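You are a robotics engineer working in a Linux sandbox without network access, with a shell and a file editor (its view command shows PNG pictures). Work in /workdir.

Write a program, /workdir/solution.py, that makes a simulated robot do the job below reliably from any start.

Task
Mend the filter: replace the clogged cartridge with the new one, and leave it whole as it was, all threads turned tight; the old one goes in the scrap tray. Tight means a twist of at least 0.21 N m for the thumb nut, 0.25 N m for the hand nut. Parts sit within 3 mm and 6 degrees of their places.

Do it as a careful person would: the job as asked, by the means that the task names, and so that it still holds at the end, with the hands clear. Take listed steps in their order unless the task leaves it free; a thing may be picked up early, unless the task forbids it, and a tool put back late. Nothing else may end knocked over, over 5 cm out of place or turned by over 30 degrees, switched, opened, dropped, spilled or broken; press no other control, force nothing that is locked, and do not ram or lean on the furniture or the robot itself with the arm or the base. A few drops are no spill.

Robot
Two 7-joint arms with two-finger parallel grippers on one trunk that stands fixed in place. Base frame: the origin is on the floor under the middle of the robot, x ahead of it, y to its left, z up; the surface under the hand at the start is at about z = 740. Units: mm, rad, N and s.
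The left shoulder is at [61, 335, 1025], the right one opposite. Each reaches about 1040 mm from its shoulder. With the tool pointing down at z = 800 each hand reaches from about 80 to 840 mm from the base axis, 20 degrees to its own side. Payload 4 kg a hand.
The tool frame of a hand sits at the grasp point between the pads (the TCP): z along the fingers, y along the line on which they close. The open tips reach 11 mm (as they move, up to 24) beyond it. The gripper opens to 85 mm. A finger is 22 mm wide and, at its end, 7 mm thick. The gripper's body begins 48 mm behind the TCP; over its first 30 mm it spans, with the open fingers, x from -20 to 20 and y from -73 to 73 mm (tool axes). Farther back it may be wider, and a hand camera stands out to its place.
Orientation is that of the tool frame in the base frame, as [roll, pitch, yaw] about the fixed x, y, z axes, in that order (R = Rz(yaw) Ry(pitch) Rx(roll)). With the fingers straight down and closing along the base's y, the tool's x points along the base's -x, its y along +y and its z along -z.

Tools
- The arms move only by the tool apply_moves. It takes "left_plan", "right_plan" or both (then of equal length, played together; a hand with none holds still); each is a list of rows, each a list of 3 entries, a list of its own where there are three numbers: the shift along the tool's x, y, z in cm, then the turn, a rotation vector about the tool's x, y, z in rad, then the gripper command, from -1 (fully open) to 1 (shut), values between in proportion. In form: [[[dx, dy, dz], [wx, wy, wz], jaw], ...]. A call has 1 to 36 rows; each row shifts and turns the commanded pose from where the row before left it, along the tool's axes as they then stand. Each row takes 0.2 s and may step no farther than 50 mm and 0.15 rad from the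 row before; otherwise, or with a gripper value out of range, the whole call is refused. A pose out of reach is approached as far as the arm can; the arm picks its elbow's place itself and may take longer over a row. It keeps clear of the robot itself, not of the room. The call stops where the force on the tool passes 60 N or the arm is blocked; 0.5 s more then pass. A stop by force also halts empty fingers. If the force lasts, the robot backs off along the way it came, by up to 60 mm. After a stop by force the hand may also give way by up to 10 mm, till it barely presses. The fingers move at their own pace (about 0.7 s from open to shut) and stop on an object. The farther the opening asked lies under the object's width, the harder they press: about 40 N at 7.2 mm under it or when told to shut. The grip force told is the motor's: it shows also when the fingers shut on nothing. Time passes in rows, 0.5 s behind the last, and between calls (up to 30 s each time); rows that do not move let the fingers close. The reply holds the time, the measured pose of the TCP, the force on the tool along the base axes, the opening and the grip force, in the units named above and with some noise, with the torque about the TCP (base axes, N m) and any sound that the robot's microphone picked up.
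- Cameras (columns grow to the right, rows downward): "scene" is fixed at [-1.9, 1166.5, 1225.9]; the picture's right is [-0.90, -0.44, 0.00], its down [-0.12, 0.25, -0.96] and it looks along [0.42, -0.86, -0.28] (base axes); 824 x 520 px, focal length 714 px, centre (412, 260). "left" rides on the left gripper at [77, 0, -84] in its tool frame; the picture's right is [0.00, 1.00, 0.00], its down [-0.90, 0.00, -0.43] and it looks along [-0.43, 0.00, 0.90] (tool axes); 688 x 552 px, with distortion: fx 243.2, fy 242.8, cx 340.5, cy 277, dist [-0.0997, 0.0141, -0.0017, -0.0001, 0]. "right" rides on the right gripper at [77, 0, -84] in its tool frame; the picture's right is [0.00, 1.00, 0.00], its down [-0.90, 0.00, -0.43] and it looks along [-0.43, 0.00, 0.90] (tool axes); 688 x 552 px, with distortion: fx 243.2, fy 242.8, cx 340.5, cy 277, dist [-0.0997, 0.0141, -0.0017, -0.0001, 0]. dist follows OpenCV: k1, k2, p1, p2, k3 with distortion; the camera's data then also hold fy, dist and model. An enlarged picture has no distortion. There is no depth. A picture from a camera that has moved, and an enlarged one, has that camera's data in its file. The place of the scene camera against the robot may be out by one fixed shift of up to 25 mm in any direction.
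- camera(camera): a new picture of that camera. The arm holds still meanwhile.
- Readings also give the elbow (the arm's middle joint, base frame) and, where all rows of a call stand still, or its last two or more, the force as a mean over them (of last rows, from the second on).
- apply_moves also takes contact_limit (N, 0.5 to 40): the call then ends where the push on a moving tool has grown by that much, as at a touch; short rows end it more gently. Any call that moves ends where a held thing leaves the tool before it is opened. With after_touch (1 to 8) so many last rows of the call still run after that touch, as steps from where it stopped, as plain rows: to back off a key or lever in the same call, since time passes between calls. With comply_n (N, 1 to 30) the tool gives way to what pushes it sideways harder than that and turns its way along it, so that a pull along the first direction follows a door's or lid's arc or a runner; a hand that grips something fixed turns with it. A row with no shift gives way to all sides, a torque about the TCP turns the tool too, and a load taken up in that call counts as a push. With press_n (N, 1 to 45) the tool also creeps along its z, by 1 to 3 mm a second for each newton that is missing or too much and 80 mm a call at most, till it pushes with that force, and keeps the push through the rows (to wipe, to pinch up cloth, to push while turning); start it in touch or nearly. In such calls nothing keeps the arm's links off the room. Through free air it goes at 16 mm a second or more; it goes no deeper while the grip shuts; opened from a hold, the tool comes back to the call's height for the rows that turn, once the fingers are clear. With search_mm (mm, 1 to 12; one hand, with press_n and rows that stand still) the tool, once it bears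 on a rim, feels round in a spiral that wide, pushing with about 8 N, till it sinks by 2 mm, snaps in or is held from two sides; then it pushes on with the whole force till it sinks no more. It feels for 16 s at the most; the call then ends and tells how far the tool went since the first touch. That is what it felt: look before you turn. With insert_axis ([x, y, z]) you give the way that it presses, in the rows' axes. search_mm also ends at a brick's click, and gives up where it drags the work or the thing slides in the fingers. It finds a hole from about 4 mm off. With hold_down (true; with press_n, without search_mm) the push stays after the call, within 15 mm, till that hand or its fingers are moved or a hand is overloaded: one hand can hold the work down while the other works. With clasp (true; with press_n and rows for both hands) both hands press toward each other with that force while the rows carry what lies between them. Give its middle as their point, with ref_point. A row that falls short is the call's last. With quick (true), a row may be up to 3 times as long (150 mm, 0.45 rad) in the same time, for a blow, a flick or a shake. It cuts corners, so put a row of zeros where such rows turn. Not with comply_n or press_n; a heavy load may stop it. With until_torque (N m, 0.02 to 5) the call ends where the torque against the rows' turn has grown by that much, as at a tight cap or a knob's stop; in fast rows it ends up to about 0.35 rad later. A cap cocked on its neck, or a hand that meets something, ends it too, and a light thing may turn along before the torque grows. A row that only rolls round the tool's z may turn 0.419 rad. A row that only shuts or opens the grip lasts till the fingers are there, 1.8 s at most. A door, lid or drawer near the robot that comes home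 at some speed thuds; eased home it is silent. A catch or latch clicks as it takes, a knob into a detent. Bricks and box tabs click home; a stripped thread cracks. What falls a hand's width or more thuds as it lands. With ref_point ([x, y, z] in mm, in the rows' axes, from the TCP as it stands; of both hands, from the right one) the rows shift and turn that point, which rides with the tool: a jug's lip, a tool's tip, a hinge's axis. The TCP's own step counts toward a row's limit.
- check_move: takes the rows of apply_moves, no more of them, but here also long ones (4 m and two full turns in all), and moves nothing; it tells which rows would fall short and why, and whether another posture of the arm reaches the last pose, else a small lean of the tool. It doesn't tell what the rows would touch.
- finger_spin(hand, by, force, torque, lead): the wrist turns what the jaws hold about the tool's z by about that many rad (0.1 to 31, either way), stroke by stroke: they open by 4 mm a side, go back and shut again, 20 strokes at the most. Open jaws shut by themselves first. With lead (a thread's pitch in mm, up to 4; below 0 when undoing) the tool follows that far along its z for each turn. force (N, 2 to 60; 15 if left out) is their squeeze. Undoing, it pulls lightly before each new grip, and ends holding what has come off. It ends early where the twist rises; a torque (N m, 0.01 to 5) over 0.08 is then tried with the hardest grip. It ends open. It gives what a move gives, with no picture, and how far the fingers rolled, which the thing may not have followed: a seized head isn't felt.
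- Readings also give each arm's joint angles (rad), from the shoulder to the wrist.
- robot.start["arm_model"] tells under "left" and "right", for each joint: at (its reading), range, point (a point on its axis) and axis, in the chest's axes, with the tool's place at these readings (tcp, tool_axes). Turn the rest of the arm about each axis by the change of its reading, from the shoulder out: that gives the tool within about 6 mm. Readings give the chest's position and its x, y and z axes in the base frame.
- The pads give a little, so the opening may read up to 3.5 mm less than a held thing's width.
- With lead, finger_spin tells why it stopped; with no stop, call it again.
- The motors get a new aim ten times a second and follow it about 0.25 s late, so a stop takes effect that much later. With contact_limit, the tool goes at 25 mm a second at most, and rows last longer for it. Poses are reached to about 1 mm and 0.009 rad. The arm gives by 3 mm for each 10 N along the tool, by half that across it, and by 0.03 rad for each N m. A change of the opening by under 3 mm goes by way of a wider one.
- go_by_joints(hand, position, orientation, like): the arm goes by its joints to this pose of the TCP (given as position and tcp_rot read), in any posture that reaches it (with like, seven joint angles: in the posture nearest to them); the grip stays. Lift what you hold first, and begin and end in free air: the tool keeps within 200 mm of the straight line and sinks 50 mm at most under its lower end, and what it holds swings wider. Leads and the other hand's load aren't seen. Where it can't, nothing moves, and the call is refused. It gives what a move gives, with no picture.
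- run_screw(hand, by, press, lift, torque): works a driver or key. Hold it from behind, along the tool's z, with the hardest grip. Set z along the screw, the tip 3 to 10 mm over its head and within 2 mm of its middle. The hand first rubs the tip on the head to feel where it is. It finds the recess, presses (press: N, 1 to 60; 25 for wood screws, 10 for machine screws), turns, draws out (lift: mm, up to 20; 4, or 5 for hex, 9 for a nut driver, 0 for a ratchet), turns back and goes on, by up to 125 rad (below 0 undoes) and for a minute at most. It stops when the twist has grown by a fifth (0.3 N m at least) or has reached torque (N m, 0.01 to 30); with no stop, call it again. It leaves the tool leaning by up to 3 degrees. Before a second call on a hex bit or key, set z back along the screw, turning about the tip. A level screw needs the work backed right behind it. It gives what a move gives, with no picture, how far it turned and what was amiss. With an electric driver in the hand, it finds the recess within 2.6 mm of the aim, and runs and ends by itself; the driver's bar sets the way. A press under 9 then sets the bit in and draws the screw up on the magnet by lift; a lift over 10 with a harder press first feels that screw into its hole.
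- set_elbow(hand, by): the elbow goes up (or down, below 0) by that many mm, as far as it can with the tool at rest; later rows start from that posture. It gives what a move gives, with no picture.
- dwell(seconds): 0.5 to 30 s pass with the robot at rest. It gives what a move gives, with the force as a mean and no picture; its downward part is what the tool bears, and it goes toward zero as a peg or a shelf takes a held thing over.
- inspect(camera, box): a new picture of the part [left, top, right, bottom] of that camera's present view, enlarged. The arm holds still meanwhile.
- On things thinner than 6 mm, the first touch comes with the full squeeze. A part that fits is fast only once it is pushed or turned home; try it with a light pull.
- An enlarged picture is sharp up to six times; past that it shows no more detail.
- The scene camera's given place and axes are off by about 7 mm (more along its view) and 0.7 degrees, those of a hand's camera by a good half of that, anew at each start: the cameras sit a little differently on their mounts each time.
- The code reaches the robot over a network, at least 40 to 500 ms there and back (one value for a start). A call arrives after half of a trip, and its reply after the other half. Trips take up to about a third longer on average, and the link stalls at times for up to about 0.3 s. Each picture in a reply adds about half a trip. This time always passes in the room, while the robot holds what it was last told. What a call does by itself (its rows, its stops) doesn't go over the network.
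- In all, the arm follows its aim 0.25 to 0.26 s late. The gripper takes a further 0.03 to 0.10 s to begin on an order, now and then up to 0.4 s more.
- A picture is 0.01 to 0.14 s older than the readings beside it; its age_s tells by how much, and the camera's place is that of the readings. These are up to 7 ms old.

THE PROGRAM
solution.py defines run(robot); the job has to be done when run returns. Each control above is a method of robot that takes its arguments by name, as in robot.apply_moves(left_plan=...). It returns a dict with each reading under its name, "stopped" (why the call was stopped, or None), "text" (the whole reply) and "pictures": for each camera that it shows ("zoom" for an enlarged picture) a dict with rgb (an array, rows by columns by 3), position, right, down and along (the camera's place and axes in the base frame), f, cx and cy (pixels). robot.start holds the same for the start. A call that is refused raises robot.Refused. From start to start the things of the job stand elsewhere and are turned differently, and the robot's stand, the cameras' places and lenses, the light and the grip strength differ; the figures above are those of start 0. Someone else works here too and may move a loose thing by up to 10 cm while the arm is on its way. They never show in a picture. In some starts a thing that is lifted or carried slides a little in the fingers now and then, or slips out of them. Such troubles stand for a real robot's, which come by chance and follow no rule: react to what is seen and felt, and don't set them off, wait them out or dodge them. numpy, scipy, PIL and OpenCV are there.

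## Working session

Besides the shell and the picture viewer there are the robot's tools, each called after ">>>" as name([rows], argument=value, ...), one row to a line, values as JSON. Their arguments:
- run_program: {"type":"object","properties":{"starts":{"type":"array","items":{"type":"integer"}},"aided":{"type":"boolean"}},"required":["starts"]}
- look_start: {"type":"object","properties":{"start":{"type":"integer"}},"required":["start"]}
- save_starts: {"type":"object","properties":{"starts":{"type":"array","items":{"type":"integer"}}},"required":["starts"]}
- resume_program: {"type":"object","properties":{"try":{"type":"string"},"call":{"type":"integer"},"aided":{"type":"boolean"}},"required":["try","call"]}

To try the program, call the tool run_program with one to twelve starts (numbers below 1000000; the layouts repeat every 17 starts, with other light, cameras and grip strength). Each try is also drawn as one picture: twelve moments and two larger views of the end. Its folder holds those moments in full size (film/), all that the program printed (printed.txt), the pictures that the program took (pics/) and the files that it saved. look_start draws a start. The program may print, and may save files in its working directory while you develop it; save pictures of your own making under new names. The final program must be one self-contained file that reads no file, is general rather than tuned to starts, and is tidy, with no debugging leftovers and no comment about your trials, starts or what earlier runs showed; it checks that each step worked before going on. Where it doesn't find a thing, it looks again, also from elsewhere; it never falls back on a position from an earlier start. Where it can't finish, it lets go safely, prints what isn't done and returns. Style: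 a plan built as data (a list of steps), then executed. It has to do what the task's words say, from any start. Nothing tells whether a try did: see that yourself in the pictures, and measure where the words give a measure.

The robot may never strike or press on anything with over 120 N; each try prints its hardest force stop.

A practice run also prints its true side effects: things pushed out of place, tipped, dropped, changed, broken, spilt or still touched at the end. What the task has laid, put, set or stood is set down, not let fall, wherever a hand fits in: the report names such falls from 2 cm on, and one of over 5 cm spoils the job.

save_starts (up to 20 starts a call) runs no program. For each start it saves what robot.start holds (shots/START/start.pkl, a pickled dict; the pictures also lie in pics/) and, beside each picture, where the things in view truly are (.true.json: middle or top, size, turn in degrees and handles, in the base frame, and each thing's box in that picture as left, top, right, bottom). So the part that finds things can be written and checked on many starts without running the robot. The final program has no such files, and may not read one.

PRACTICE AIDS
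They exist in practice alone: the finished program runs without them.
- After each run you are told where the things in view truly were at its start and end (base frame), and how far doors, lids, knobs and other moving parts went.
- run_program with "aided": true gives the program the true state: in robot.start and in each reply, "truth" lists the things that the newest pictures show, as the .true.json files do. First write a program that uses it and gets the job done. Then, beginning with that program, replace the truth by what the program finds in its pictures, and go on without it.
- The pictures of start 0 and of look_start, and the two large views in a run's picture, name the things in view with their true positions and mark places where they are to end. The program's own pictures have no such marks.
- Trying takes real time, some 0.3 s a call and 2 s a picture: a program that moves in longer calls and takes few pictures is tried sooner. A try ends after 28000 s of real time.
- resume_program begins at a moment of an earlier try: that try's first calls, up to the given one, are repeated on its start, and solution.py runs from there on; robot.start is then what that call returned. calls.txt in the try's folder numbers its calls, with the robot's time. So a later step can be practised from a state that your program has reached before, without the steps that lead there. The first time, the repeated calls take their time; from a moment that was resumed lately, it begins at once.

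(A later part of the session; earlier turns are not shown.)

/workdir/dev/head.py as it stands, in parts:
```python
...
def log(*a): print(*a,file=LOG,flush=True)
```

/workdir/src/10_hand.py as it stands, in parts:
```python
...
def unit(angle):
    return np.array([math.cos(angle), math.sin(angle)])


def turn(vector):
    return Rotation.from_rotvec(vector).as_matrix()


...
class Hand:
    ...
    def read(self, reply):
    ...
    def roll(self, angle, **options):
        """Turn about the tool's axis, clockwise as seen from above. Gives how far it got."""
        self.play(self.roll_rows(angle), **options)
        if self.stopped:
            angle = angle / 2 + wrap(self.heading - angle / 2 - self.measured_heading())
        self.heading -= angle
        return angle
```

View /tmp/m.png

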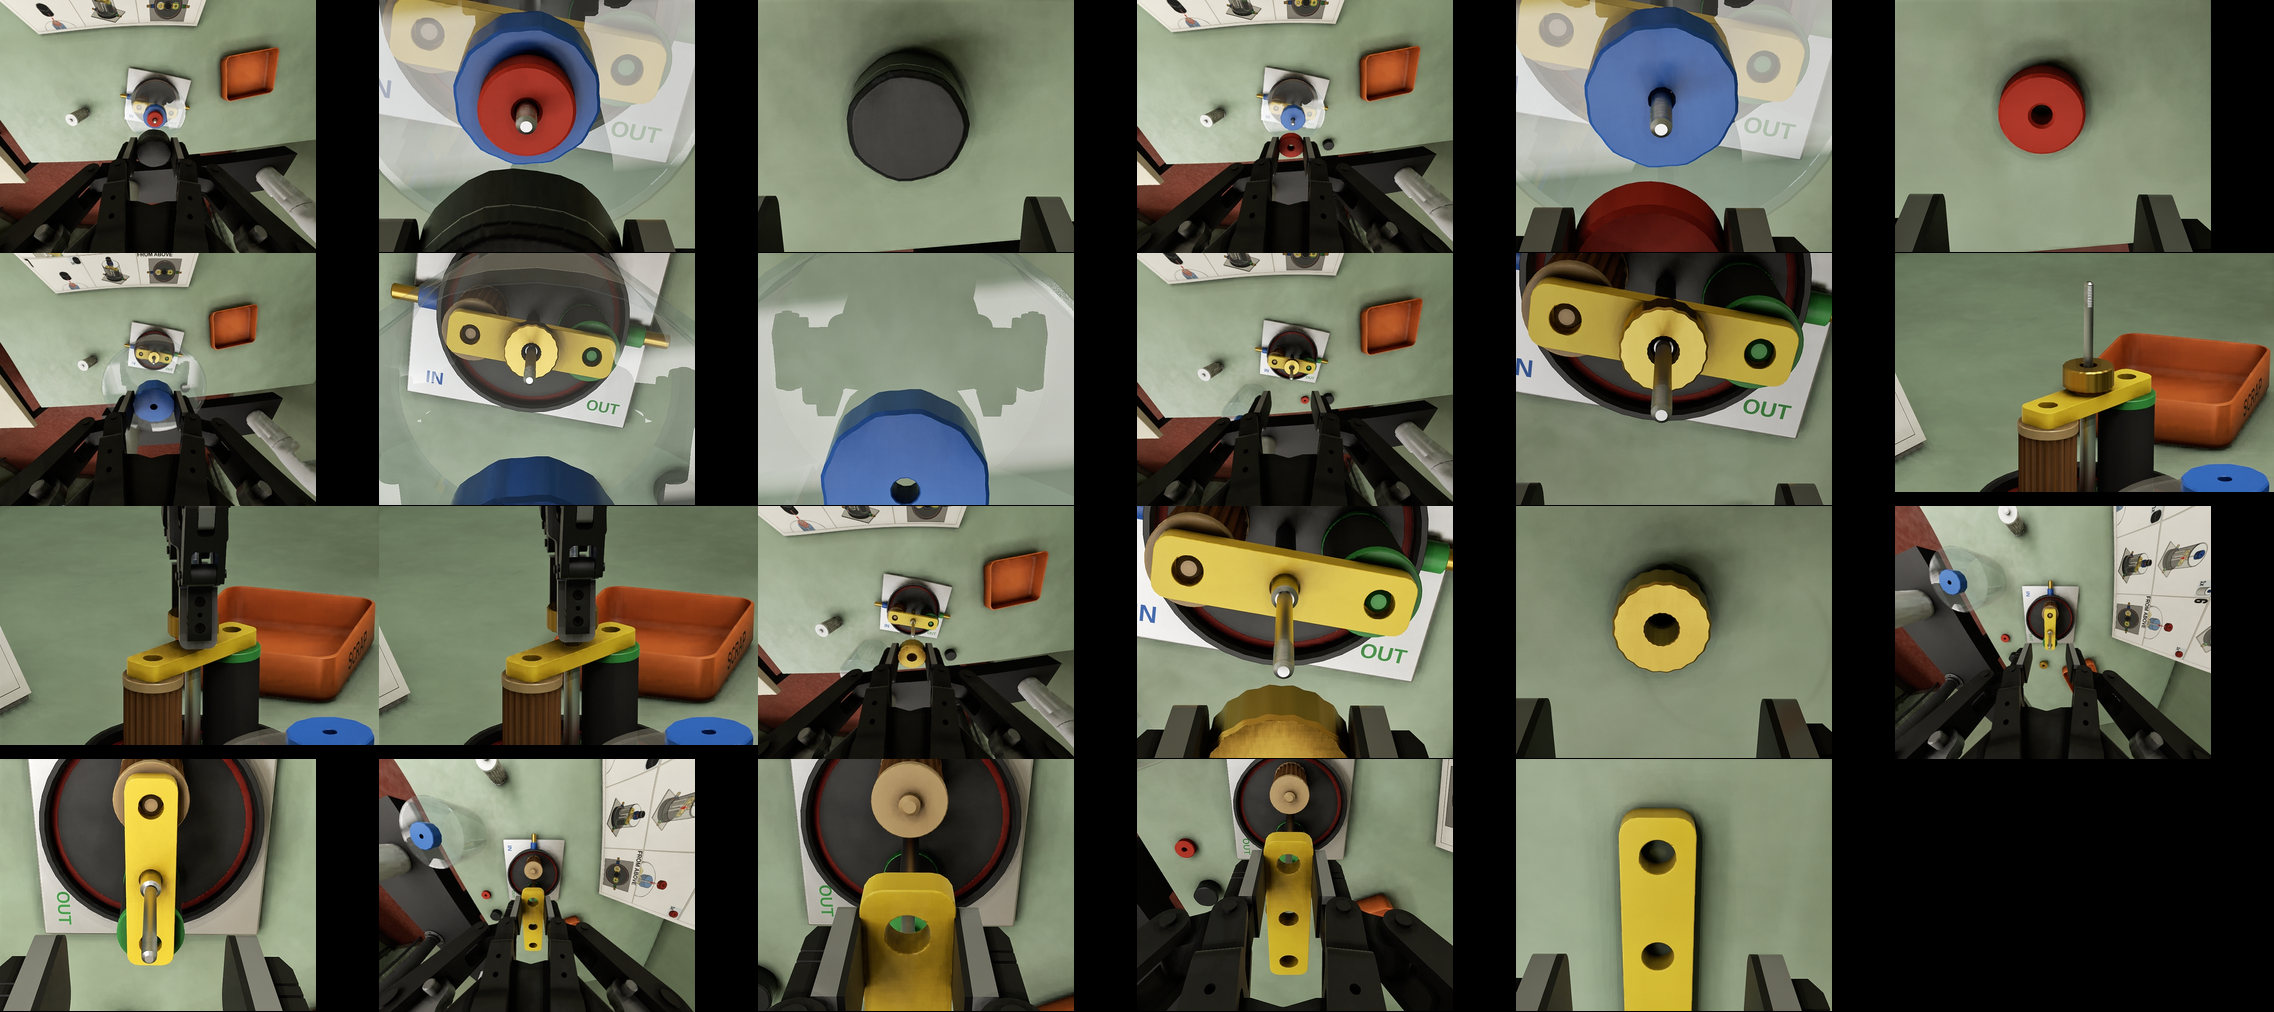

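```bash
cd /workdir && ls runs/008_start0 runs/005_start0; cat dev/t1.py | head -40; grep -v '^$' runs/008_start0/printed.txt | cut -c1-170 | sed -n '1,200p' | awk 'NR%1==0' | tail -n 75
```

```text
runs/005_start0:
calls.txt
film
film.png
log.txt
pics
printed.txt
solution.py

runs/008_start0:
calls.txt
film
film.png
log.txt
pics
printed.txt
solution.py
import pickle,cv2,numpy as np
def proj(pic,P):
    d=P-pic['position'];z=d@pic['along']
    x,y=d@pic['right']/z,d@pic['down']/z
    r2=x*x+y*y
    if 'dist' in pic:
        k1,k2,p1,p2,k3=pic['dist'];k=1+k1*r2+k2*r2*r2+k3*r2**3
        x,y=x*k+2*p1*x*y+p2*(r2+2*x*x),y*k+p1*(r2+2*y*y)+2*p2*x*y
    return np.where(z>0,pic['cx']+pic['f']*x,-1),pic['cy']+pic.get('fy',pic['f'])*y
X,Y=np.meshgrid(np.arange(1100,0,-5.),np.arange(1000,-1000,-5.),indexing='ij')
P=np.dstack([X,Y,np.full_like(X,740)])
out=[]
for s in range(17):
    d=pickle.load(open(f'shots/{s}/start.pkl','rb'))
    ims=[]
    for c in ('left','right'):
        p=d['pictures'][c];u,v=proj(p,P)
        ims.append(cv2.remap(p['rgb'],u.astype('f4'),v.astype('f4'),cv2.INTER_LINEAR))
        print(s,c,p['f'],p['cx'],p['cy'],p['dist'][:2],np.median(p['rgb'][150:300,280:400].reshape(-1,3),0),end=' | ') if s in(1,4,9,12) else 0
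    im=np.where((Y>100)[...,None],ims[0],ims[1]).copy()
    for y in (-600,-400,0,400,600): cv2.line(im,((1000-y)//5,0),((1000-y)//5,220),(255,0,255),1)
    for x in (200,400,600,800): cv2.line(im,(0,(1100-x)//5),(400,(1100-x)//5),(255,0,255),1)
    out.append(im)
out+= [out[0]*0]*3
cv2.imwrite('pics/a.png',np.vstack([np.hstack(out[i*4:i*4+4]) for i in range(5)])[:,:,::-1])
```

```bash
cd /workdir && sed -n '/^def doup/,$p;/^def do_up/,$p' runs/008_start0/solution.py | head -70; grep -n '^def ' runs/008_start0/solution.py; cut -c1-150 runs/008_start0/log.txt | tail -n 45
```

```text
6:def log(*a):
8:def down(heading):
11:def fk(m,q):
82:def jaw_for(w): return float(np.clip(1-w/42.5,-1,1))
83:def truth(r,name):
86:def proj(pic,P):
93:def campic(arm):
96:def zoom(robot,arm,P,rad,cam=None):
101:def park(L,robot,xy,ztcp,w,name):
106:def pick(L,robot,xy,z,w,R,jaw=1):
109:def screw(L,robot,c,name,w,pitch,sc):
122:def run(robot):
step t492/321 p [454.2 168.1 871.7] hd -165.7 [4. 2.] F [ 0.6 -0.6  0.1] T [ 0.04 -0.1   0.14] w 30.0 39.5 q7 -0.386  
step t493/323 p [454.3 168.1 871.7] hd -167.9 [5. 1.] F [0. 1. 0.] T [-0.03  0.01  0.28] w 30.0 39.7 q7 -0.354  
step t494/325 p [454.2 168.  871.7] hd -170.3 [5. 2.] F [ 2.7  1.3 -0.9] T [-0.04 -0.07  0.31] w 30.0 39.9 q7 -0.321  
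step t495/328 p [454.1 168.  871.7] hd -172.5 [5. 2.] F [ 1.1 -0.6  0.6] T [0.15 0.02 0.21] w 30.0 39.6 q7 -0.29  
step t496/330 p [454.1 168.  871.7] hd -174.8 [7. 2.] F [-0.9 -0.9 -0.2] T [ 0.03 -0.02  0.4 ] w 30.0 39.7 q7 -0.257  
step t497/332 p [454.1 168.  871.7] hd -176.8 [7. 2.] F [0.6 0.5 0.9] T [-0.02  0.01  0.44] w 30.0 39.5 q7 -0.229  
step t498/334 p [454.1 168.  871.6] hd -179.3 [7. 2.] F [ 0.1  0.1 -0.5] T [-0.12  0.05  0.32] w 30.0 39.8 q7 -0.192  
{'name': 'thumb nut', 'centre': [454.0, 168.0, 854.0], 'size': [30.0, 30.0, 16.0], 'yaw': -28.0, 'tilt': 0, 'foot_top_z': [846.0, 862.0]}
fine 1 [-0.4 -0.1 -0.5]
picked t509/346 p [309.9 319.5 873.9] hd 174.2 [-2. -0.] F [0.05 0.03 0.52] T [-0.04  0.01  0.02] w 43.9 39.4 q7 0.236  
fine 1 [ 0.4 -0.1  0.1]
fine 1 [-0.1  0.  -0.3]
cover t520/359 p [453.8 167.8 899.7] hd 174.2 [-0. -1.] F [-0.5  0.1 -1.2] T [-0.01 -0.03  0.01] w 43.9 39.0 q7 -0.117  stopped in row 11 (left hand):
fine 3 [-0.5 -0.3  0. ]
picked t532/368 p [289.4 140.4 766.2] hd 174.2 [-0. -1.] F [-0.05 -0.02 -0.16] T [0.03 0.   0.  ] w 27.7 19.5 q7 -0.368  
fine 2 [-0.4  0.   0. ]
washer t542/379 p [452.9 168.4 918.4] hd 174.2 [-0. -1.] F [ 1.6 -0.1  0.4] T [-0.02  0.02  0.02] w 27.7 19.7 q7 -0.131  stopped in row 7 (left hand):
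fine 3 [-0.2 -1.3 -0.1]
picked t554/389 p [289.7  58.1 764.2] hd 174.2 [ 2. -1.] F [-0.04  0.1   0.13] T [-0.04 -0.02  0.01] w 37.7 19.5 q7 -0.606  
fine 3 [-0.1  0.5 -0.1]
nut t566/403 p [453.4 169.  933.3] hd -42.8 [-3.  0.] F [-1.3  2.1 -0.1] T [ 0.04  0.   -0.01] w 37.7 19.0 q7 -1.859  stopped in row 4 (left hand): th
x t567/405 p [453.4 168.9 933.3] hd -42.8 [-2.  1.] F [-1.21  2.39 -1.83] T [ 0.05 -0.08  0.01] w 37.7 19.0 q7 -1.859  
x t568/408 p [453.4 168.9 933.3] hd -42.8 [-3.  2.] F [-2.22  2.37  2.54] T [ 0.13 -0.06  0.03] w 37.7 19.3 q7 -1.859  
on t573/419 p [452.9 167.4 932.2] hd 30.3 [ 0. -4.] F [-3.06 -0.98  1.03] T [-0.05  0.07  0.02] w 37.7 19.4 q7 1.311  
pull t574/422 p [452.9 167.5 932.2] hd 30.3 [ 0. -4.] F [-1.98 -2.23 -3.21] T [-0.05  0.02 -0.01] w 37.7 18.5 q7 1.311  
on t586/445 p [454.  168.2 930.2] hd 30.8 [ 4. -2.] F [-0.33 -0.22 -0.09] T [ 0.03 -0.1  -0.02] w 37.7 18.8 q7 1.316  
pull t588/449 p [454.  168.2 930.2] hd 30.8 [ 4. -2.] F [ 2.88  0.12 -2.21] T [-0.04 -0.1   0.04] w 37.7 18.8 q7 1.316  
on t599/472 p [453.7 167.8 930.4] hd 30.6 [ 5. -4.] F [ 0.78 -2.67 -0.11] T [ 0.02 -0.07  0.  ] w 38.4 19.3 q7 1.333  
on t609/501 p [453.4 167.4 929.5] hd 30.4 [ 2. -3.] F [-0.93 -4.19  0.1 ] T [-0.01 -0.09 -0.01] w 37.1 14.6 q7 1.333  
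on t621/532 p [453.7 167.8 928.7] hd 30.8 [ 3. -0.] F [-0.4  -0.42 -0.03] T [ 0.04 -0.06 -0.02] w 38.1 22.7 q7 1.36  
on t632/562 p [453.7 167.8 927.3] hd 30.9 [3. 0.] F [-0.69 -1.02  0.26] T [ 0.06 -0.01  0.03] w 37.8 19.0 q7 1.349  
on t643/591 p [453.8 168.1 926.5] hd 30.3 [ 4. -2.] F [ 0.55 -4.21 -1.29] T [ 0.04 -0.05  0.05] w 38.2 19.7 q7 1.36  
on t653/612 p [453.7 168.  926.6] hd 159.6 [3. 3.] F [0.3 0.6 0.1] T [-0.08  0.04 -0.17] w 37.2 17.6 q7 -0.199  stopped in row 8 (left hand): the torq
regrip t656/616 p [453.7 167.3 927.2] hd -114.0 [8. 4.] F [ 0.14 -0.4   0.56] T [-0.15  0.07  0.13] w 37.8 39.9 q7 -1.114  
step t657/619 p [453.7 167.4 927.2] hd -116.0 [9. 3.] F [-1.  -0.7 -0.2] T [-0.01 -0.13  0.03] w 37.8 40.2 q7 -1.084  
step t658/621 p [453.7 167.4 927.2] hd -118.3 [11.  4.] F [-0.8  0.9  2.4] T [-0.18 -0.12  0.15] w 37.8 40.0 q7 -1.052  
step t659/624 p [453.7 167.4 927.2] hd -120.6 [10.  4.] F [-0.9  0.1  3.2] T [-0.05  0.01  0.17] w 37.8 39.2 q7 -1.019  
step t660/627 p [453.6 167.4 927.2] hd -122.6 [9. 2.] F [-1.7  0.8  3.9] T [ 0.03 -0.06  0.16] w 37.8 39.0 q7 -0.99  
step t661/630 p [453.6 167.4 927.2] hd -124.9 [10.  4.] F [-1.3  1.7  2. ] T [-0.18 -0.22  0.28] w 37.8 40.0 q7 -0.956  
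step t662/633 p [453.6 167.4 927.2] hd -127.3 [7. 3.] F [-1.8 -1.1  4.9] T [-0.05  0.05  0.26] w 37.8 39.4 q7 -0.92  
step t663/636 p [453.6 167.4 927.1] hd -129.7 [6. 4.] F [0.5 0.3 0.1] T [-0.17 -0.26  0.28] w 37.8 39.5 q7 -0.887  
step t664/639 p [453.6 167.5 927.1] hd -131.9 [5. 5.] F [ 1.4 -1.5 -0.1] T [-0.24 -0.26  0.36] w 37.8 39.7 q7 -0.852  
step t665/642 p [453.6 167.5 927.1] hd -134.1 [3. 4.] F [-0.2 -0.4 -0.7] T [-0.24 -0.29  0.37] w 37.8 39.8 q7 -0.82  
step t666/645 p [453.6 167.5 927. ] hd -136.4 [3. 5.] F [-1.2 -0.1  3.9] T [-0.11 -0.03  0.54] w 37.8 39.3 q7 -0.787  
{'name': 'hand nut', 'centre': [454.0, 168.0, 913.0], 'size': [38.0, 38.0, 20.0], 'yaw': 17.0, 'tilt': 0, 'foot_top_z': [903.0, 923.0]}
```

```bash
cd /workdir && sed -n '101,175p' runs/008_start0/solution.py | cut -c1-210; sed -n '/^def unscrew/,/^def run/p' runs/007_start0/solution.py runs/006_start0/solution.py 2>/dev/null| head -30 | cut -c1-200
```

```text
def park(L,robot,xy,ztcp,w,name):
    L.go([*L.ap[:2],L.ap[2]+0.1]) if 0 else None
    L.go([*xy,L.ap[2]]);L.go([*xy,ztcp+8]);L.go([*xy,ztcp-4],step=3,contact_limit=4);L.show(name+' down')
    L.grip(jaw_for(w+14),2);L.by([0,0,70]);L.show(name+' left')
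    r=zoom(robot,L,[*xy,750],40);log(truth(r,name))
def pick(L,robot,xy,z,w,R,jaw=1):
    L.go([*L.ap[:2],1000]);L.go([*xy,1000],R,jaw=jaw_for(w+14));L.go([*xy,z+10]);L.fine([*xy,z+10],R)
    L.go([*xy,z],hold=1);L.grip(jaw,2);L.show('picked')
def screw(L,robot,c,name,w,pitch,sc):
    for i in range(14):
        L.play(L.roll(5.0)+L.still(2),until_torque=0.12);L.show('on')
        if L.r['stopped']: break
        L.play([[[0,0,-0.2],[0,0,0],L.jaw]]+L.still(3)) if i<2 else None
        if i<2: L.show('pull');L.play([[[0,0,0.2],[0,0,0],L.jaw]])
        L.play(L.still(1,jaw_for(w+10))+L.roll(-5.0,jaw_for(w+10))+[[[0,0,pitch*0.08],[0,0,0],jaw_for(w+10)]]+L.still(1,jaw_for(w-5)))
    L.play(L.still(1,jaw_for(w+10))+L.roll(-1.5,jaw_for(w+10))+L.still(3,1));L.show('regrip')
    for i in range(16):
        L.play(L.roll(0.04)+L.still(1));L.show('step')
        if abs(L.T[2])>0.5: break
    r=zoom(robot,L,[*c,880],60,sc);log(truth(r,name))
    L.grip(jaw_for(w+14),2)
def run(robot):
    L=Arm(robot,'left') if 'left_position' in robot.start else None
    if L is None:
        robot.start=robot.dwell(seconds=0.5);L=Arm(robot,'left')
    c=np.array([454,167.9]);th=math.radians(-106);u=np.array([math.cos(th),math.sin(th)]);L.aR=down(th)
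    sc=dict(position=np.array([-1.9, 1166.5, 1225.9]),right=[-0.8995, -0.437, 0.0],down=[-0.1209, 0.2488, -0.961],along=[0.4199, -0.8644, -0.2766],f=714.3,cx=412,cy=260)
    L.grip(jaw_for(52),2)
    pick(L,robot,np.array([550.3,332])-30*u,765.5,24,down(th))
    g=c-30*u
    L.by([0,0,200]);L.go([*g,965]);L.go([*g,945]);L.fine([*g,945]);L.go([*g,888],step=5,contact_limit=8);L.show('bar');L.fine([*g,888]);L.go([*g,856],step=4,contact_limit=8);L.show('bar')
    L.grip(jaw_for(38),2)
    R=down(math.radians(174))
    pick(L,robot,[380,0],766,30,R,jaw_for(25))
    L.by([0,0,200]);R=down(math.radians(174+143));L.go([*c,966]);L.play(L.roll(-2.5));L.go([*c,945]);L.fine([*c,945],R);L.go([*c,866],step=5,contact_limit=5);L.show('nut');L.by([0,0,1.5],hold=2);L.show('x');L.b
    screw(L,robot,c,'thumb nut',30,1.5,sc)
    L.go([*L.ap[:2],1000]);R=down(math.radians(174));L.joints([*c,1000],R,0)
    pick(L,robot,[310,319],873,44,R)
    L.by([0,0,192]);L.go([*c,1065]);L.fine([*c,1065]);L.go([*c,945],step=15);L.fine([*c,945]);L.go([*c,893],step=5,contact_limit=8);L.show('cover')
    L.grip(jaw_for(58),2)
    pick(L,robot,[290.3,140],765.5,27,R,jaw_for(23))
    L.by([0,0,200]);L.go([*c,965]);L.go([*c,945]);L.fine([*c,945]);L.go([*c,912],step=5,contact_limit=5);L.show('washer')
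    L.grip(jaw_for(41),2)
    pick(L,robot,[289.5,59],764.5,38,R,jaw_for(33))
    L.by([0,0,200]);R=down(math.radians(174+143));L.go([*c,965]);L.play(L.roll(-2.5));L.go([*c,945]);L.fine([*c,945],R);L.go([*c,922],step=5,contact_limit=5);L.show('nut');L.by([0,0,1.5],hold=2);L.show('x');L.b
    screw(L,robot,c,'hand nut',38,1.0,sc)
    L.by([0,0,100])
```

```bash
cd /workdir && cat > dev/v0.py <<'E'
import pickle,cv2,json,glob,numpy as np
from PIL import Image
np.set_printoptions(suppress=True,linewidth=200,precision=2)
def proj(pic,P):
    d=np.asarray(P,float)-pic['position'];z=d@pic['along']
    x,y=d@pic['right']/z,d@pic['down']/z
    r2=x*x+y*y
    if 'dist' in pic:
        k1,k2,p1,p2,k3=pic['dist'];k=1+k1*r2+k2*r2*r2+k3*r2**3
        x,y=x*k+2*p1*x*y+p2*(r2+2*x*x),y*k+p1*(r2+2*y*y)+2*p2*x*y
    return np.where(z>0,pic['cx']+pic['f']*x,-1),pic['cy']+pic.get('fy',pic['f'])*y
def truths(s):
    T={}
    for c in ['scene','left','right']:
        for t in json.load(open(f'shots/{s}/pics/000_{c}.true.json'))['things']: T[t['name']]=t
    return T
def start(s): return pickle.load(open(f'shots/{s}/start.pkl','rb'))
def loadpic(png):
    d=json.load(open(png[:-4]+'.json'));d['rgb']=np.array(Image.open(png).convert('RGB'));return d
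E
python3 - <<'E'
import sys;sys.path.insert(0,'dev')
from v0 import *
ims=[]
for s in range(17):
    d=start(s)
    for c in ('left','right'): ims.append(cv2.resize(d['pictures'][c]['rgb'][:400],None,fx=.47,fy=.47,interpolation=cv2.INTER_AREA))
ims+=[ims[0]*0]*2
cv2.imwrite('/tmp/m.png',np.vstack([np.hstack(ims[i*6:i*6+6]) for i in range(6)])[:,:,::-1])
for s in range(0,17,4):
    p=start(s)['pictures']['left'];print({k:v for k,v in p.items() if k!='rgb'})
E
```

```text
{'position': array([ 386.9,  421.9, 1140.6]), 'right': array([-0.,  1.,  0.]), 'down': array([0.9 , 0.  , 0.43]), 'along': array([ 0.43,  0.  , -0.9 ]), 'f': 243.2, 'cx': 340.5, 'cy': 277.0, 'fy': 242.8, 'dist': array([-0.1 ,  0.01, -0.  , -0.  ,  0.  ]), 'model': 'radial', 'age_s': 0.071}
{'position': array([ 374.3,  480. , 1126. ]), 'right': array([ 0.,  1., -0.]), 'down': array([ 0.9 , -0.  ,  0.43]), 'along': array([ 0.43, -0.  , -0.9 ]), 'f': 243.2, 'cx': 340.5, 'cy': 277.0, 'fy': 242.8, 'dist': array([-0.1 ,  0.01, -0.  , -0.  ,  0.  ]), 'model': 'radial', 'age_s': 0.047}
{'position': array([ 371.9,  307.9, 1163.2]), 'right': array([-0.,  1., -0.]), 'down': array([0.9 , 0.  , 0.43]), 'along': array([ 0.43, -0.  , -0.9 ]), 'f': 243.2, 'cx': 340.5, 'cy': 277.0, 'fy': 242.8, 'dist': array([-0.1 ,  0.01, -0.  , -0.  ,  0.  ]), 'model': 'radial', 'age_s': 0.041}
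{'position': array([ 427.6,  201.9, 1120.6]), 'right': array([ 0.,  1., -0.]), 'down': array([ 0.9 , -0.  ,  0.43]), 'along': array([ 0.43, -0.  , -0.9 ]), 'f': 243.2, 'cx': 340.5, 'cy': 277.0, 'fy': 242.8, 'dist': array([-0.1 ,  0.01, -0.  , -0.  ,  0.  ]), 'model': 'radial', 'age_s': 0.038}
{'position': array([ 409.8,  326. , 1197.5]), 'right': array([0., 1., 0.]), 'down': array([ 0.9 , -0.  ,  0.43]), 'along': array([ 0.43, -0.  , -0.9 ]), 'f': 243.2, 'cx': 340.5, 'cy': 277.0, 'fy': 242.8, 'dist': array([-0.1 ,  0.01, -0.  , -0.  ,  0.  ]), 'model': 'radial', 'age_s': 0.028}
```

View /tmp/m.png

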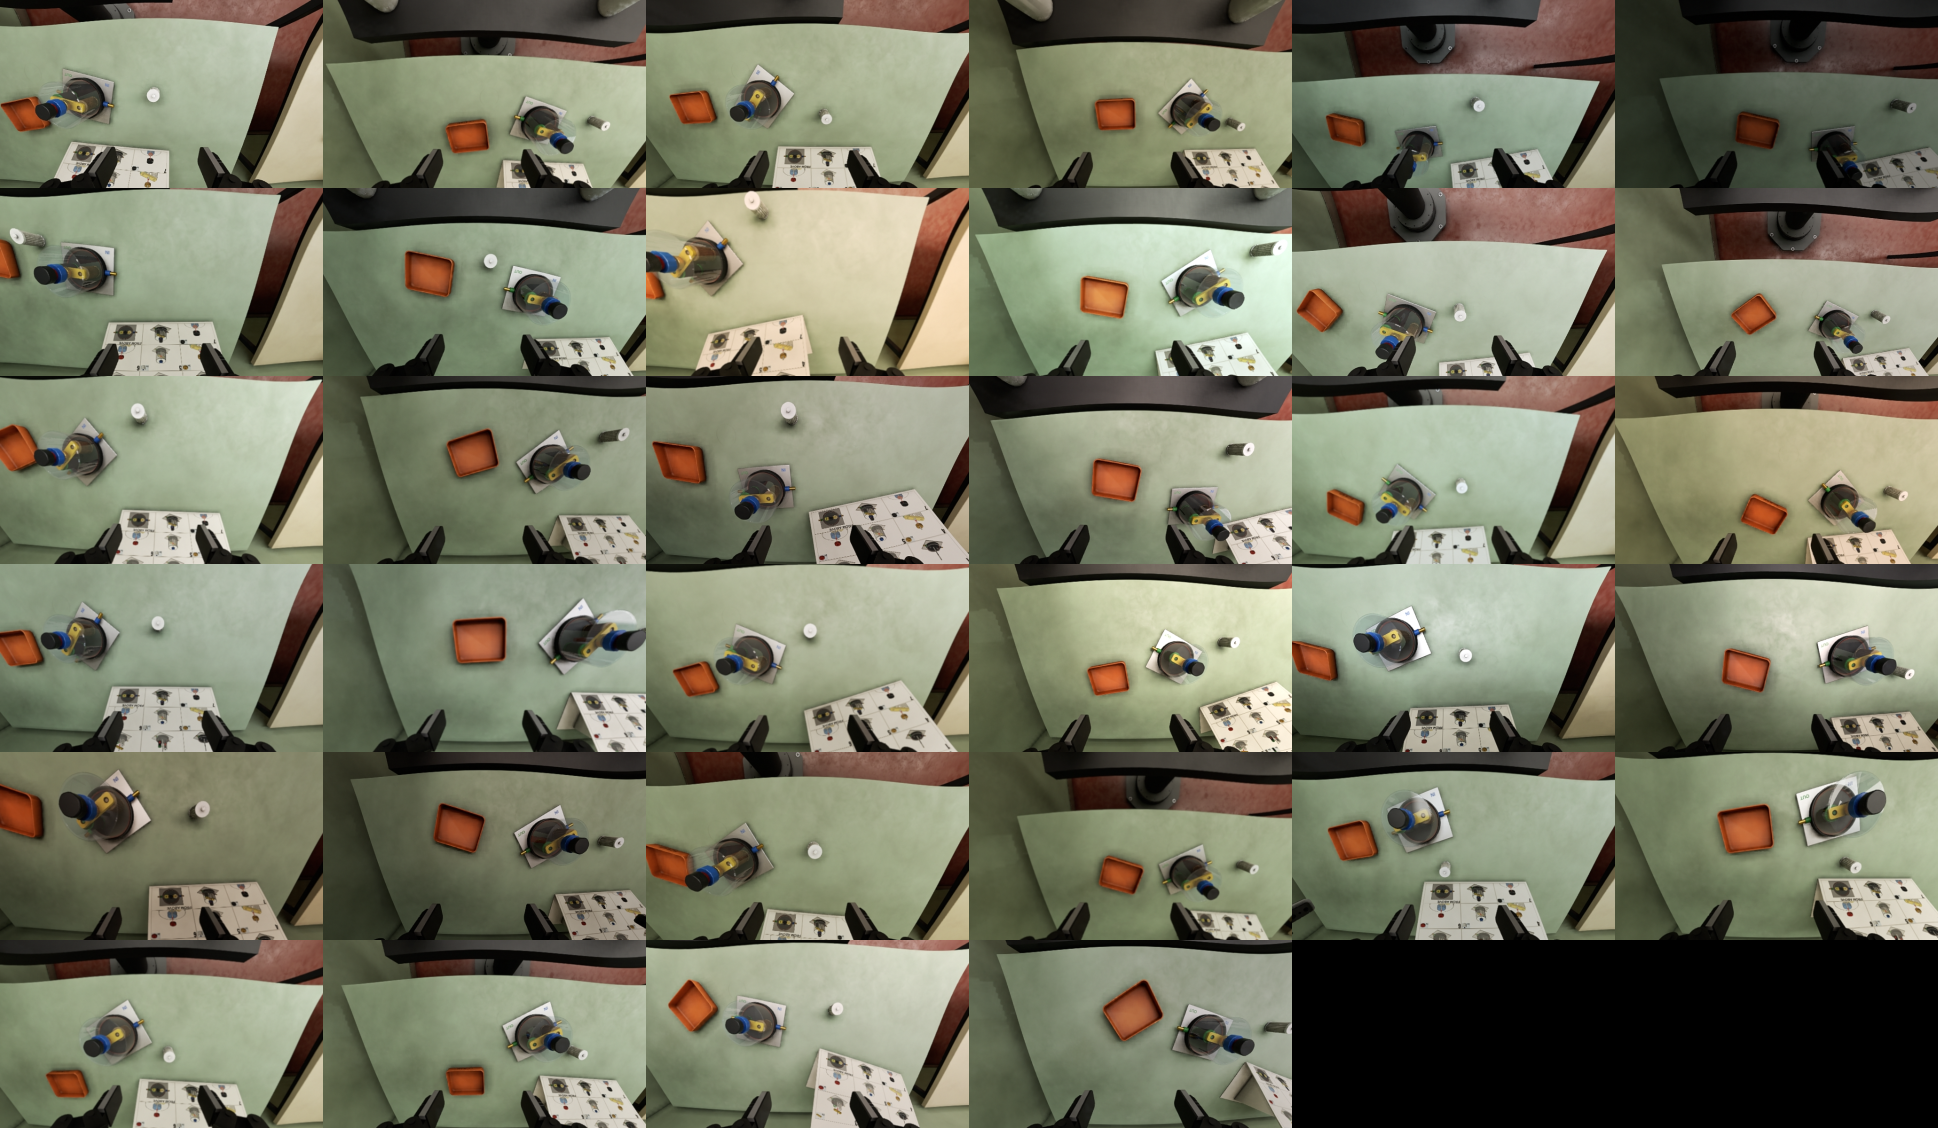

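```bash
cd /workdir && cat > dev/s1.py <<'E'
import sys,math;sys.path.insert(0,'dev')
from v0 import *
TABLE=740.
CELL=3.0
GRID=np.dstack(np.meshgrid(np.arange(100,940,CELL),np.arange(-750,800,CELL),indexing='ij'))
def tones(rgb):
    l=np.log(rgb.astype(np.float32)+10)
    return np.dstack([l.mean(2),l[...,0]-l[...,1],l[...,2]-l[...,1]])
def flat(pic,img,xy,z,rows=None):
    P=np.concatenate([xy,np.full(xy.shape[:-1]+(1,),z)],-1)
    u,v=proj(pic,P)
    d=P-pic['position'];zz=d@pic['along'];ok=(zz>0.45*np.linalg.norm(d,axis=-1))&(u>1)&(v>1)&(u<img.shape[1]-2)&(v<(rows or img.shape[0]-2))
    return cv2.remap(img,u.astype('f4'),v.astype('f4'),cv2.INTER_LINEAR),ok
def rel(pic):
    t=cv2.GaussianBlur(tones(pic['rgb']),(0,0),0.7)
    f,ok=flat(pic,t,GRID[70:180:3,180:420:3],TABLE,300)
    return t-np.median(f[ok],0),np.median(f[ok],0)
if __name__=='__main__':
  R={}
  def samp(name,pic,t,P,rad):
    a=np.linspace(0,6.28,24)[:,None];r=np.array(rad)[None]
    xy=np.dstack([P[0]+r*np.cos(a),P[1]+r*np.sin(a)])
    f,ok=flat(pic,t,xy,P[2],300)
    if ok.all(): R.setdefault(name,[]).append(np.median(f.reshape(-1,3),0))
  pics=[(s,start(s)['pictures'][c]) for s in range(17) for c in ('left','right')]
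  for s in [0,5,7,9,11,12,14]:
    pics+=[(s,d['pic']) for d in pickle.load(open(f'runs/009_start{s}/data.pkl','rb'))[:1]]
  for s,p in pics:
    T=truths(s);t,m=rel(p);R.setdefault('table',[]).append(m)
    c=np.array(T['filter head']['centre'][:2]);th=math.radians(T['filter head']['yaw']);u=np.array([math.cos(th),math.sin(th)])
    samp('nut',p,t,[*c,923],[4,9]);samp('cart',p,t,[*T['new cartridge']['centre'][:2],810],[9,12]);samp('tray',p,t,[*T['scrap tray']['centre'][:2],744],[10,25])
    samp('bowl',p,t,[*c,770],[56,60]);samp('plate',p,t,[*c,745],[73,76])
    for k in(-1,1): samp('bar',p,t,[*(c+k*36*u),846],[8,9.5])
  for n,v in R.items():
    v=np.array(v);print(n,len(v),*[np.percentile(v,q,axis=0) for q in(0,15,50,85,100)])
E
python3 dev/s1.py
```

```text
table 41 [ 4.57 -0.12 -0.25] [ 4.87 -0.09 -0.22] [ 5.03 -0.06 -0.18] [ 5.18 -0.03 -0.13] [ 5.28  0.04 -0.1 ]
nut 31 [-1.45  0.04  0.04] [-1.25  0.06  0.1 ] [-0.95  0.08  0.13] [-0.71  0.1   0.15] [-0.26  0.14  0.17]
cart 38 [0.15 0.02 0.08] [0.29 0.05 0.12] [0.39 0.07 0.15] [0.48 0.09 0.18] [0.69 0.1  0.2 ]
tray 36 [-0.76  0.51 -0.6 ] [-0.59  0.66 -0.56] [-0.42  0.73 -0.5 ] [-0.28  0.79 -0.34] [-0.15  0.85 -0.27]
bowl 36 [-0.95  0.09 -0.01] [-0.76  0.1   0.03] [-0.67  0.14  0.07] [-0.49  0.17  0.1 ] [-0.35  0.2   0.13]
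plate 36 [-0.66  0.03  0.  ] [-0.47  0.06  0.06] [-0.34  0.09  0.1 ] [-0.08  0.1   0.13] [0.24 0.11 0.16]
bar 71 [-2.07 -0.6  -0.57] [-0.83  0.01 -0.5 ] [-0.25  0.15 -0.36] [-0.05  0.2   0.11] [0.16 0.24 0.76]
```

```bash
cd /workdir && cat > src/20_sight.py <<'E'


# ---------------------------------------------------------------- seeing

def ramp(value, zero, one):
    return np.clip((value - zero) / (one - zero), 0.0, 1.0)


def grid(x_range, y_range, cell):
    return np.dstack(np.meshgrid(np.arange(*x_range, cell), np.arange(*y_range, cell), indexing="ij"))


def patch(middle, half, cell):
    return grid((middle[0] - half, middle[0] + half + cell / 2), (middle[1] - half, middle[1] + half + cell / 2), cell)


def ring_mean(image, inner, outer):
    """The mean over a ring round each cell; the radii are in cells."""
    size = math.ceil(outer)
    distance = np.hypot(*np.mgrid[-size:size + 1, -size:size + 1])
    kernel = ((distance >= inner) & (distance <= outer)).astype(np.float32)
    return cv2.filter2D(image.astype(np.float32), -1, kernel / kernel.sum(), borderType=cv2.BORDER_CONSTANT)


def peak(score):
    return np.unravel_index(np.argmax(score), score.shape)


MAP = grid((90.0, 990.0), (-810.0, 810.0), CELL)

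# How much a spot looks like a colour, from its brightness and its redness and blueness against the table's.
COLOURS = {
    "black": lambda light, red, blue: ramp(-light, 0.0, 1.0) * ramp(red, 0.5, 0.25),
    "white": lambda light, red, blue: ramp(light + 1.5 * np.minimum(red, 0.12) + 1.5 * np.minimum(blue, 0.22), -1.0, 1.5) * 4,
    "yellow": lambda light, red, blue: ramp(-blue, 0.05, 0.45) * ramp(red, 0.6, 0.4),
    "orange": lambda light, red, blue: ramp(red, 0.3, 0.55) * ramp(-blue, 0.05, 0.25),
    "red": lambda light, red, blue: ramp(red, 0.35, 0.8),
    "blue": lambda light, red, blue: ramp(blue, 0.2, 0.5),
    "tan": lambda light, red, blue: ramp(red, 0.08, 0.22) * ramp(red, 0.6, 0.45) * ramp(light, -0.7, -0.3),
}


class View:
    """A picture and where it was taken from. `mount` is the camera's true shift and turn on the hand."""

    def __init__(self, picture, tool=np.eye(3), mount=np.zeros(6), rows=None):
        self.picture, self.tool, self.rows = picture, tool, rows or picture["rgb"].shape[0] - 2
        logs = np.log(picture["rgb"].astype(np.float32) + 10.0)
        self.tones = cv2.GaussianBlur(
            np.dstack([logs.mean(axis=2), logs[..., 0] - logs[..., 1], logs[..., 2] - logs[..., 1]]), (0, 0), 0.7)
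        self.set_mount(mount)

    def set_mount(self, mount):
        axes = np.array([self.picture[name] for name in ("right", "down", "along")], float).T
        self.axes = turn(self.tool @ mount[3:]) @ axes
        self.place = self.picture["position"] + self.tool @ mount[:3]

    def project(self, xy, z):
        """The pixels of points at height z, and which of them are in the picture."""
        lens = self.picture
        xy = np.asarray(xy, float)
        ray = (np.concatenate([xy, np.broadcast_to(z, xy.shape[:-1])[..., None]], axis=-1) - self.place) @ self.axes
        ahead = ray[..., 2] > 0.45 * np.linalg.norm(ray, axis=-1)
        x, y = np.moveaxis(ray[..., :2] / np.where(ahead, ray[..., 2], 1e6)[..., None], -1, 0)
        if "dist" in lens:
            k1, k2, p1, p2, k3 = lens["dist"]
            r2 = x * x + y * y
            k = 1 + r2 * (k1 + r2 * (k2 + r2 * k3))
            x, y = x * k + 2 * p1 * x * y + p2 * (r2 + 2 * x * x), y * k + p1 * (r2 + 2 * y * y) + 2 * p2 * x * y
        u, v = lens["cx"] + lens["f"] * x, lens["cy"] + lens.get("fy", lens["f"]) * y
        return u, v, ahead & (u > 1) & (v > 1) & (u < self.tones.shape[1] - 2) & (v < self.rows)

    def sample(self, xy, z, image=None):
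        u, v, seen = self.project(xy, z)
        image = self.tones if image is None else image
        return cv2.remap(image, u.astype(np.float32), v.astype(np.float32), cv2.INTER_LINEAR), seen

    @functools.cached_property
    def table_tones(self):
        tones, seen = self.sample(grid((280.0, 600.0), (-450.0, 600.0), 8.0), TABLE)
        return np.median(tones[seen] if seen.any() else self.tones.reshape(-1, 3), axis=0)

    def colour(self, name, xy, z):
        tones, seen = self.sample(xy, z)
        return COLOURS[name](*np.moveaxis(tones - self.table_tones, -1, 0)) * seen, seen

    def bare_table(self):
        """The cells of the map that show the table with nothing on it, and the cells that show at all."""
        smooth = cv2.GaussianBlur(self.tones, (0, 0), 1.0)
        steps = [cv2.Sobel(smooth, -1, *order, scale=0.125) for order in ((1, 0), (0, 1))]
        edges = np.sqrt(sum(step * step for step in steps).sum(axis=2))
        edges, seen = self.sample(MAP, TABLE, cv2.dilate(edges, np.ones((3, 3))))
        light, red, blue = np.moveaxis(self.sample(MAP, TABLE, smooth)[0] - self.table_tones, -1, 0)
        plain = seen & (edges < max(0.018, 3.0 * np.median(edges[seen]))) & (light > -0.9) & (np.hypot(red, blue) < 0.25)
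        count, labels, stats, _ = cv2.connectedComponentsWithStats(plain.astype(np.uint8), connectivity=4)
        if count < 2:
            return plain, seen
        return labels == 1 + np.argmax(stats[1:, cv2.CC_STAT_AREA]), seen


def filter_scores(view):
    """How much each cell of the map looks like the closed filter: black nut, yellow bar, dark bowl."""
    nut, seen = view.colour("black", MAP, TABLE + HAND_NUT.seat + HAND_NUT.height)
    bar, _ = view.colour("yellow", MAP, TABLE + BAR.seat + BAR.height)
    bowl, _ = view.colour("black", MAP, TABLE + COVER.seat)
    around = ring_mean(nut, 26 / CELL, 40 / CELL)
    return (ramp(ring_mean(nut, 0, 16 / CELL) - 0.5 * around, 0.0, 0.6) * ramp(ring_mean(bar, 0, 50 / CELL), 0.0, 0.15)
            * ramp(ring_mean(bowl, 40 / CELL, 62 / CELL) - ring_mean(bowl, 95 / CELL, 125 / CELL), -0.2, 0.4)), seen


def disc_scores(view, colour, z, radius, xy):
    """How much each cell stands out in that colour, as a disc, against all sides."""
    cell = xy[1, 0, 0] - xy[0, 0, 0]
    likeness, seen = view.colour(colour, xy, z)
    inside = ring_mean(likeness, 0.3 * radius / cell, 0.8 * radius / cell)
    local = ring_mean(np.where(seen, likeness, 9.0), 0, 0.35 * radius / cell)
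    shifts = [np.round(1.55 * radius / cell * unit(k * math.pi / 6)).astype(int) for k in range(12)]
    around = np.sort([np.roll(local, shift, (0, 1)) for shift in shifts], axis=0)
    return inside - around[-3]
E
cat > src/00_head.py <<'E'
"""Replace the clogged cartridge of the rainwater filter and build the filter up again.

Lengths are in mm, angles in rad, forces in N, twists in N m; places are in the base frame.
"""
import functools
import math
from dataclasses import dataclass

import cv2
import numpy as np
from scipy.optimize import least_squares
from scipy.spatial.transform import Rotation

TABLE = 740.0
CELL = 3.0
STOWED_JOINTS = (0.0, -0.3, 0.0, 1.3, 0.0, 1.1)


@dataclass(frozen=True)
class Part:
    name: str
    colour: str
    width: float            # between the jaws
    height: float           # from its foot to its top face
    face: float             # radius of its top face
    radius: float           # of the room it takes up
    seat: float             # of its foot over the table, in the filter
    grip: float             # of the TCP over its foot
    pitch: float = 0.0
    twist: float = 0.0      # that it is turned tight with


HAND_NUT = Part("hand nut", "black", 38.0, 20.0, 17.5, 19.0, 163.0, 24.0, pitch=1.0, twist=0.42)
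WASHER = Part("sealing washer", "red", 28.0, 10.0, 13.5, 14.0, 153.0, 25.5)
COVER = Part("filter cover", "blue", 44.0, 127.0, 21.5, 62.0, 26.0, 133.5)
THUMB_NUT = Part("thumb nut", "yellow", 30.0, 16.0, 14.5, 15.0, 106.0, 26.0, pitch=1.5, twist=0.36)
BAR = Part("clamp bar", "yellow", 24.0, 10.0, 6.5, 50.0, 96.0, 26.0)
OLD = Part("clogged cartridge", "tan", 36.0, 70.0, 18.0, 18.0, 26.0, 76.0)
NEW = Part("new cartridge", "white", 36.0, 70.0, 18.0, 18.0, 26.0, 76.0)


class Trouble(Exception):
    """A step that did not work."""
E
cat > dev/load.py <<'E'
import sys,glob;sys.path.insert(0,'dev')
from v0 import *
for f in sorted(glob.glob('src/*.py')): exec(compile(open(f).read(),f,'exec'))
E
cat > dev/s2.py <<'E'
exec(open('dev/load.py').read())
import time
def top2(sc,xy,true,r=25):
    d=np.linalg.norm(xy-true,axis=2);i=peak(np.where(d<r,sc,-9));j=peak(np.where(d>2*r,sc,-9))
    return f'{sc[i]:.2f} e{d[i]:.0f} / {sc[j]:.2f}'
ims=[]
for s in range(17):
    T=truths(s);V=[View(start(s)['pictures'][c]) for c in('left','right')]
    c=np.array(T['filter head']['centre'][:2]);n=np.array(T['new cartridge']['centre'][:2])
    S=[filter_scores(v) for v in V]
    print(s,'F',[top2(x[0],MAP,c) for x in S],top2(S[0][0]+S[1][0],MAP,c),'N',[top2(disc_scores(v,'white',810,18,MAP),MAP,n,15) for v in V])
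    b,seen=V[0].bare_table();ims.append((b*155+seen*100).astype('u1')[::-1,::-1])
for s in [0,5,7,9,11,12,14]:
    T=truths(s);v=View(pickle.load(open(f'runs/009_start{s}/data.pkl','rb'))[0]['pic'],rows=300)
    c=np.array(T['filter head']['centre'][:2]);n=np.array(T['new cartridge']['centre'][:2])
    print(s,top2(filter_scores(v)[0],MAP,c),top2(disc_scores(v,'white',810,18,MAP),MAP,n,15))
    b,seen=v.bare_table();ims.append((b*155+seen*100).astype('u1')[::-1,::-1])
cv2.imwrite('/tmp/m.png',cv2.resize(np.vstack([np.hstack(ims[i*4:i*4+4]) for i in range(6)]),None,fx=.7,fy=.7,interpolation=cv2.INTER_AREA))
E
time python3 dev/s2.py
```

```text
0 F ['1.00 e19 / 0.71', '1.00 e24 / 1.00'] 2.00 e14 / 1.02 N ['1.17 e5 / 0.87', '0.83 e10 / 1.59']
1 F ['0.95 e6 / 0.57', '1.00 e23 / 0.55'] 1.95 e6 / 0.98 N ['1.22 e4 / 0.93', '0.98 e4 / 0.87']
2 F ['1.00 e24 / 1.00', '1.00 e24 / 0.99'] 2.00 e19 / 1.51 N ['1.20 e4 / 0.80', '0.97 e8 / 0.73']
3 F ['1.00 e8 / 0.55', '1.00 e24 / 0.84'] 1.81 e5 / 0.84 N ['1.18 e11 / 1.15', '1.22 e1 / 0.89']
4 F ['1.00 e21 / 1.00', '1.00 e25 / 0.99'] 1.71 e16 / 1.46 N ['0.70 e9 / 0.76', '0.38 e13 / 0.77']
5 F ['1.00 e22 / 0.75', '1.00 e23 / 1.00'] 2.00 e8 / 1.13 N ['0.88 e7 / 1.55', '0.65 e6 / 0.89']
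6 F ['1.00 e18 / 0.85', '1.00 e23 / 0.99'] 1.86 e4 / 0.99 N ['1.04 e8 / 0.88', '0.76 e7 / 1.07']
7 F ['1.00 e21 / 0.40', '1.00 e25 / 1.00'] 2.00 e6 / 1.02 N ['0.84 e2 / 0.82', '0.73 e7 / 0.82']
8 F ['1.00 e25 / 0.55', '1.00 e25 / 1.00'] 2.00 e2 / 1.18 N ['1.09 e3 / 0.77', '0.77 e14 / 0.84']
9 F ['1.00 e19 / 0.68', '1.00 e24 / 1.00'] 1.92 e11 / 1.00 N ['0.82 e6 / 1.06', '-9.00 e1209 / 1.02']
10 F ['1.00 e14 / 0.84', '0.98 e16 / 0.83'] 1.94 e10 / 1.13 N ['0.88 e4 / 0.78', '0.71 e4 / 1.19']
11 F ['0.81 e25 / 1.00', '1.00 e24 / 1.00'] 1.76 e7 / 1.60 N ['0.96 e3 / 0.96', '0.89 e7 / 0.69']
12 F ['1.00 e6 / 0.61', '1.00 e22 / 0.87'] 2.00 e6 / 0.93 N ['1.13 e7 / 1.20', '1.09 e5 / 1.17']
13 F ['1.00 e24 / 0.67', '1.00 e23 / 0.95'] 2.00 e15 / 0.95 N ['1.23 e3 / 1.10', '0.92 e7 / 0.81']
14 F ['0.48 e5 / 0.35', '0.80 e17 / 0.53'] 0.93 e14 / 0.55 N ['1.44 e6 / 1.02', '1.04 e6 / 1.07']
15 F ['0.83 e20 / 0.45', '1.00 e22 / 0.69'] 1.82 e8 / 0.75 N ['1.14 e8 / 1.17', '0.89 e1 / 0.94']
16 F ['0.89 e15 / 0.49', '1.00 e24 / 1.00'] 1.78 e2 / 1.02 N ['0.63 e6 / 0.84', '-6.72 e14 / 0.86']
0 0.84 e11 / 0.12 0.78 e6 / 0.94
5 0.82 e8 / 0.36 0.54 e6 / 0.81
7 0.72 e13 / 0.15 -9.00 e1162 / 0.93
9 0.72 e8 / 0.35 0.68 e8 / 0.94
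11 0.25 e21 / 0.17 0.93 e7 / 1.09
12 0.64 e9 / 0.22 1.11 e5 / 1.20
14 0.74 e5 / 0.19 1.17 e8 / 0.92
real	0m15.237s
user	0m14.702s
sys	0m0.780s
```

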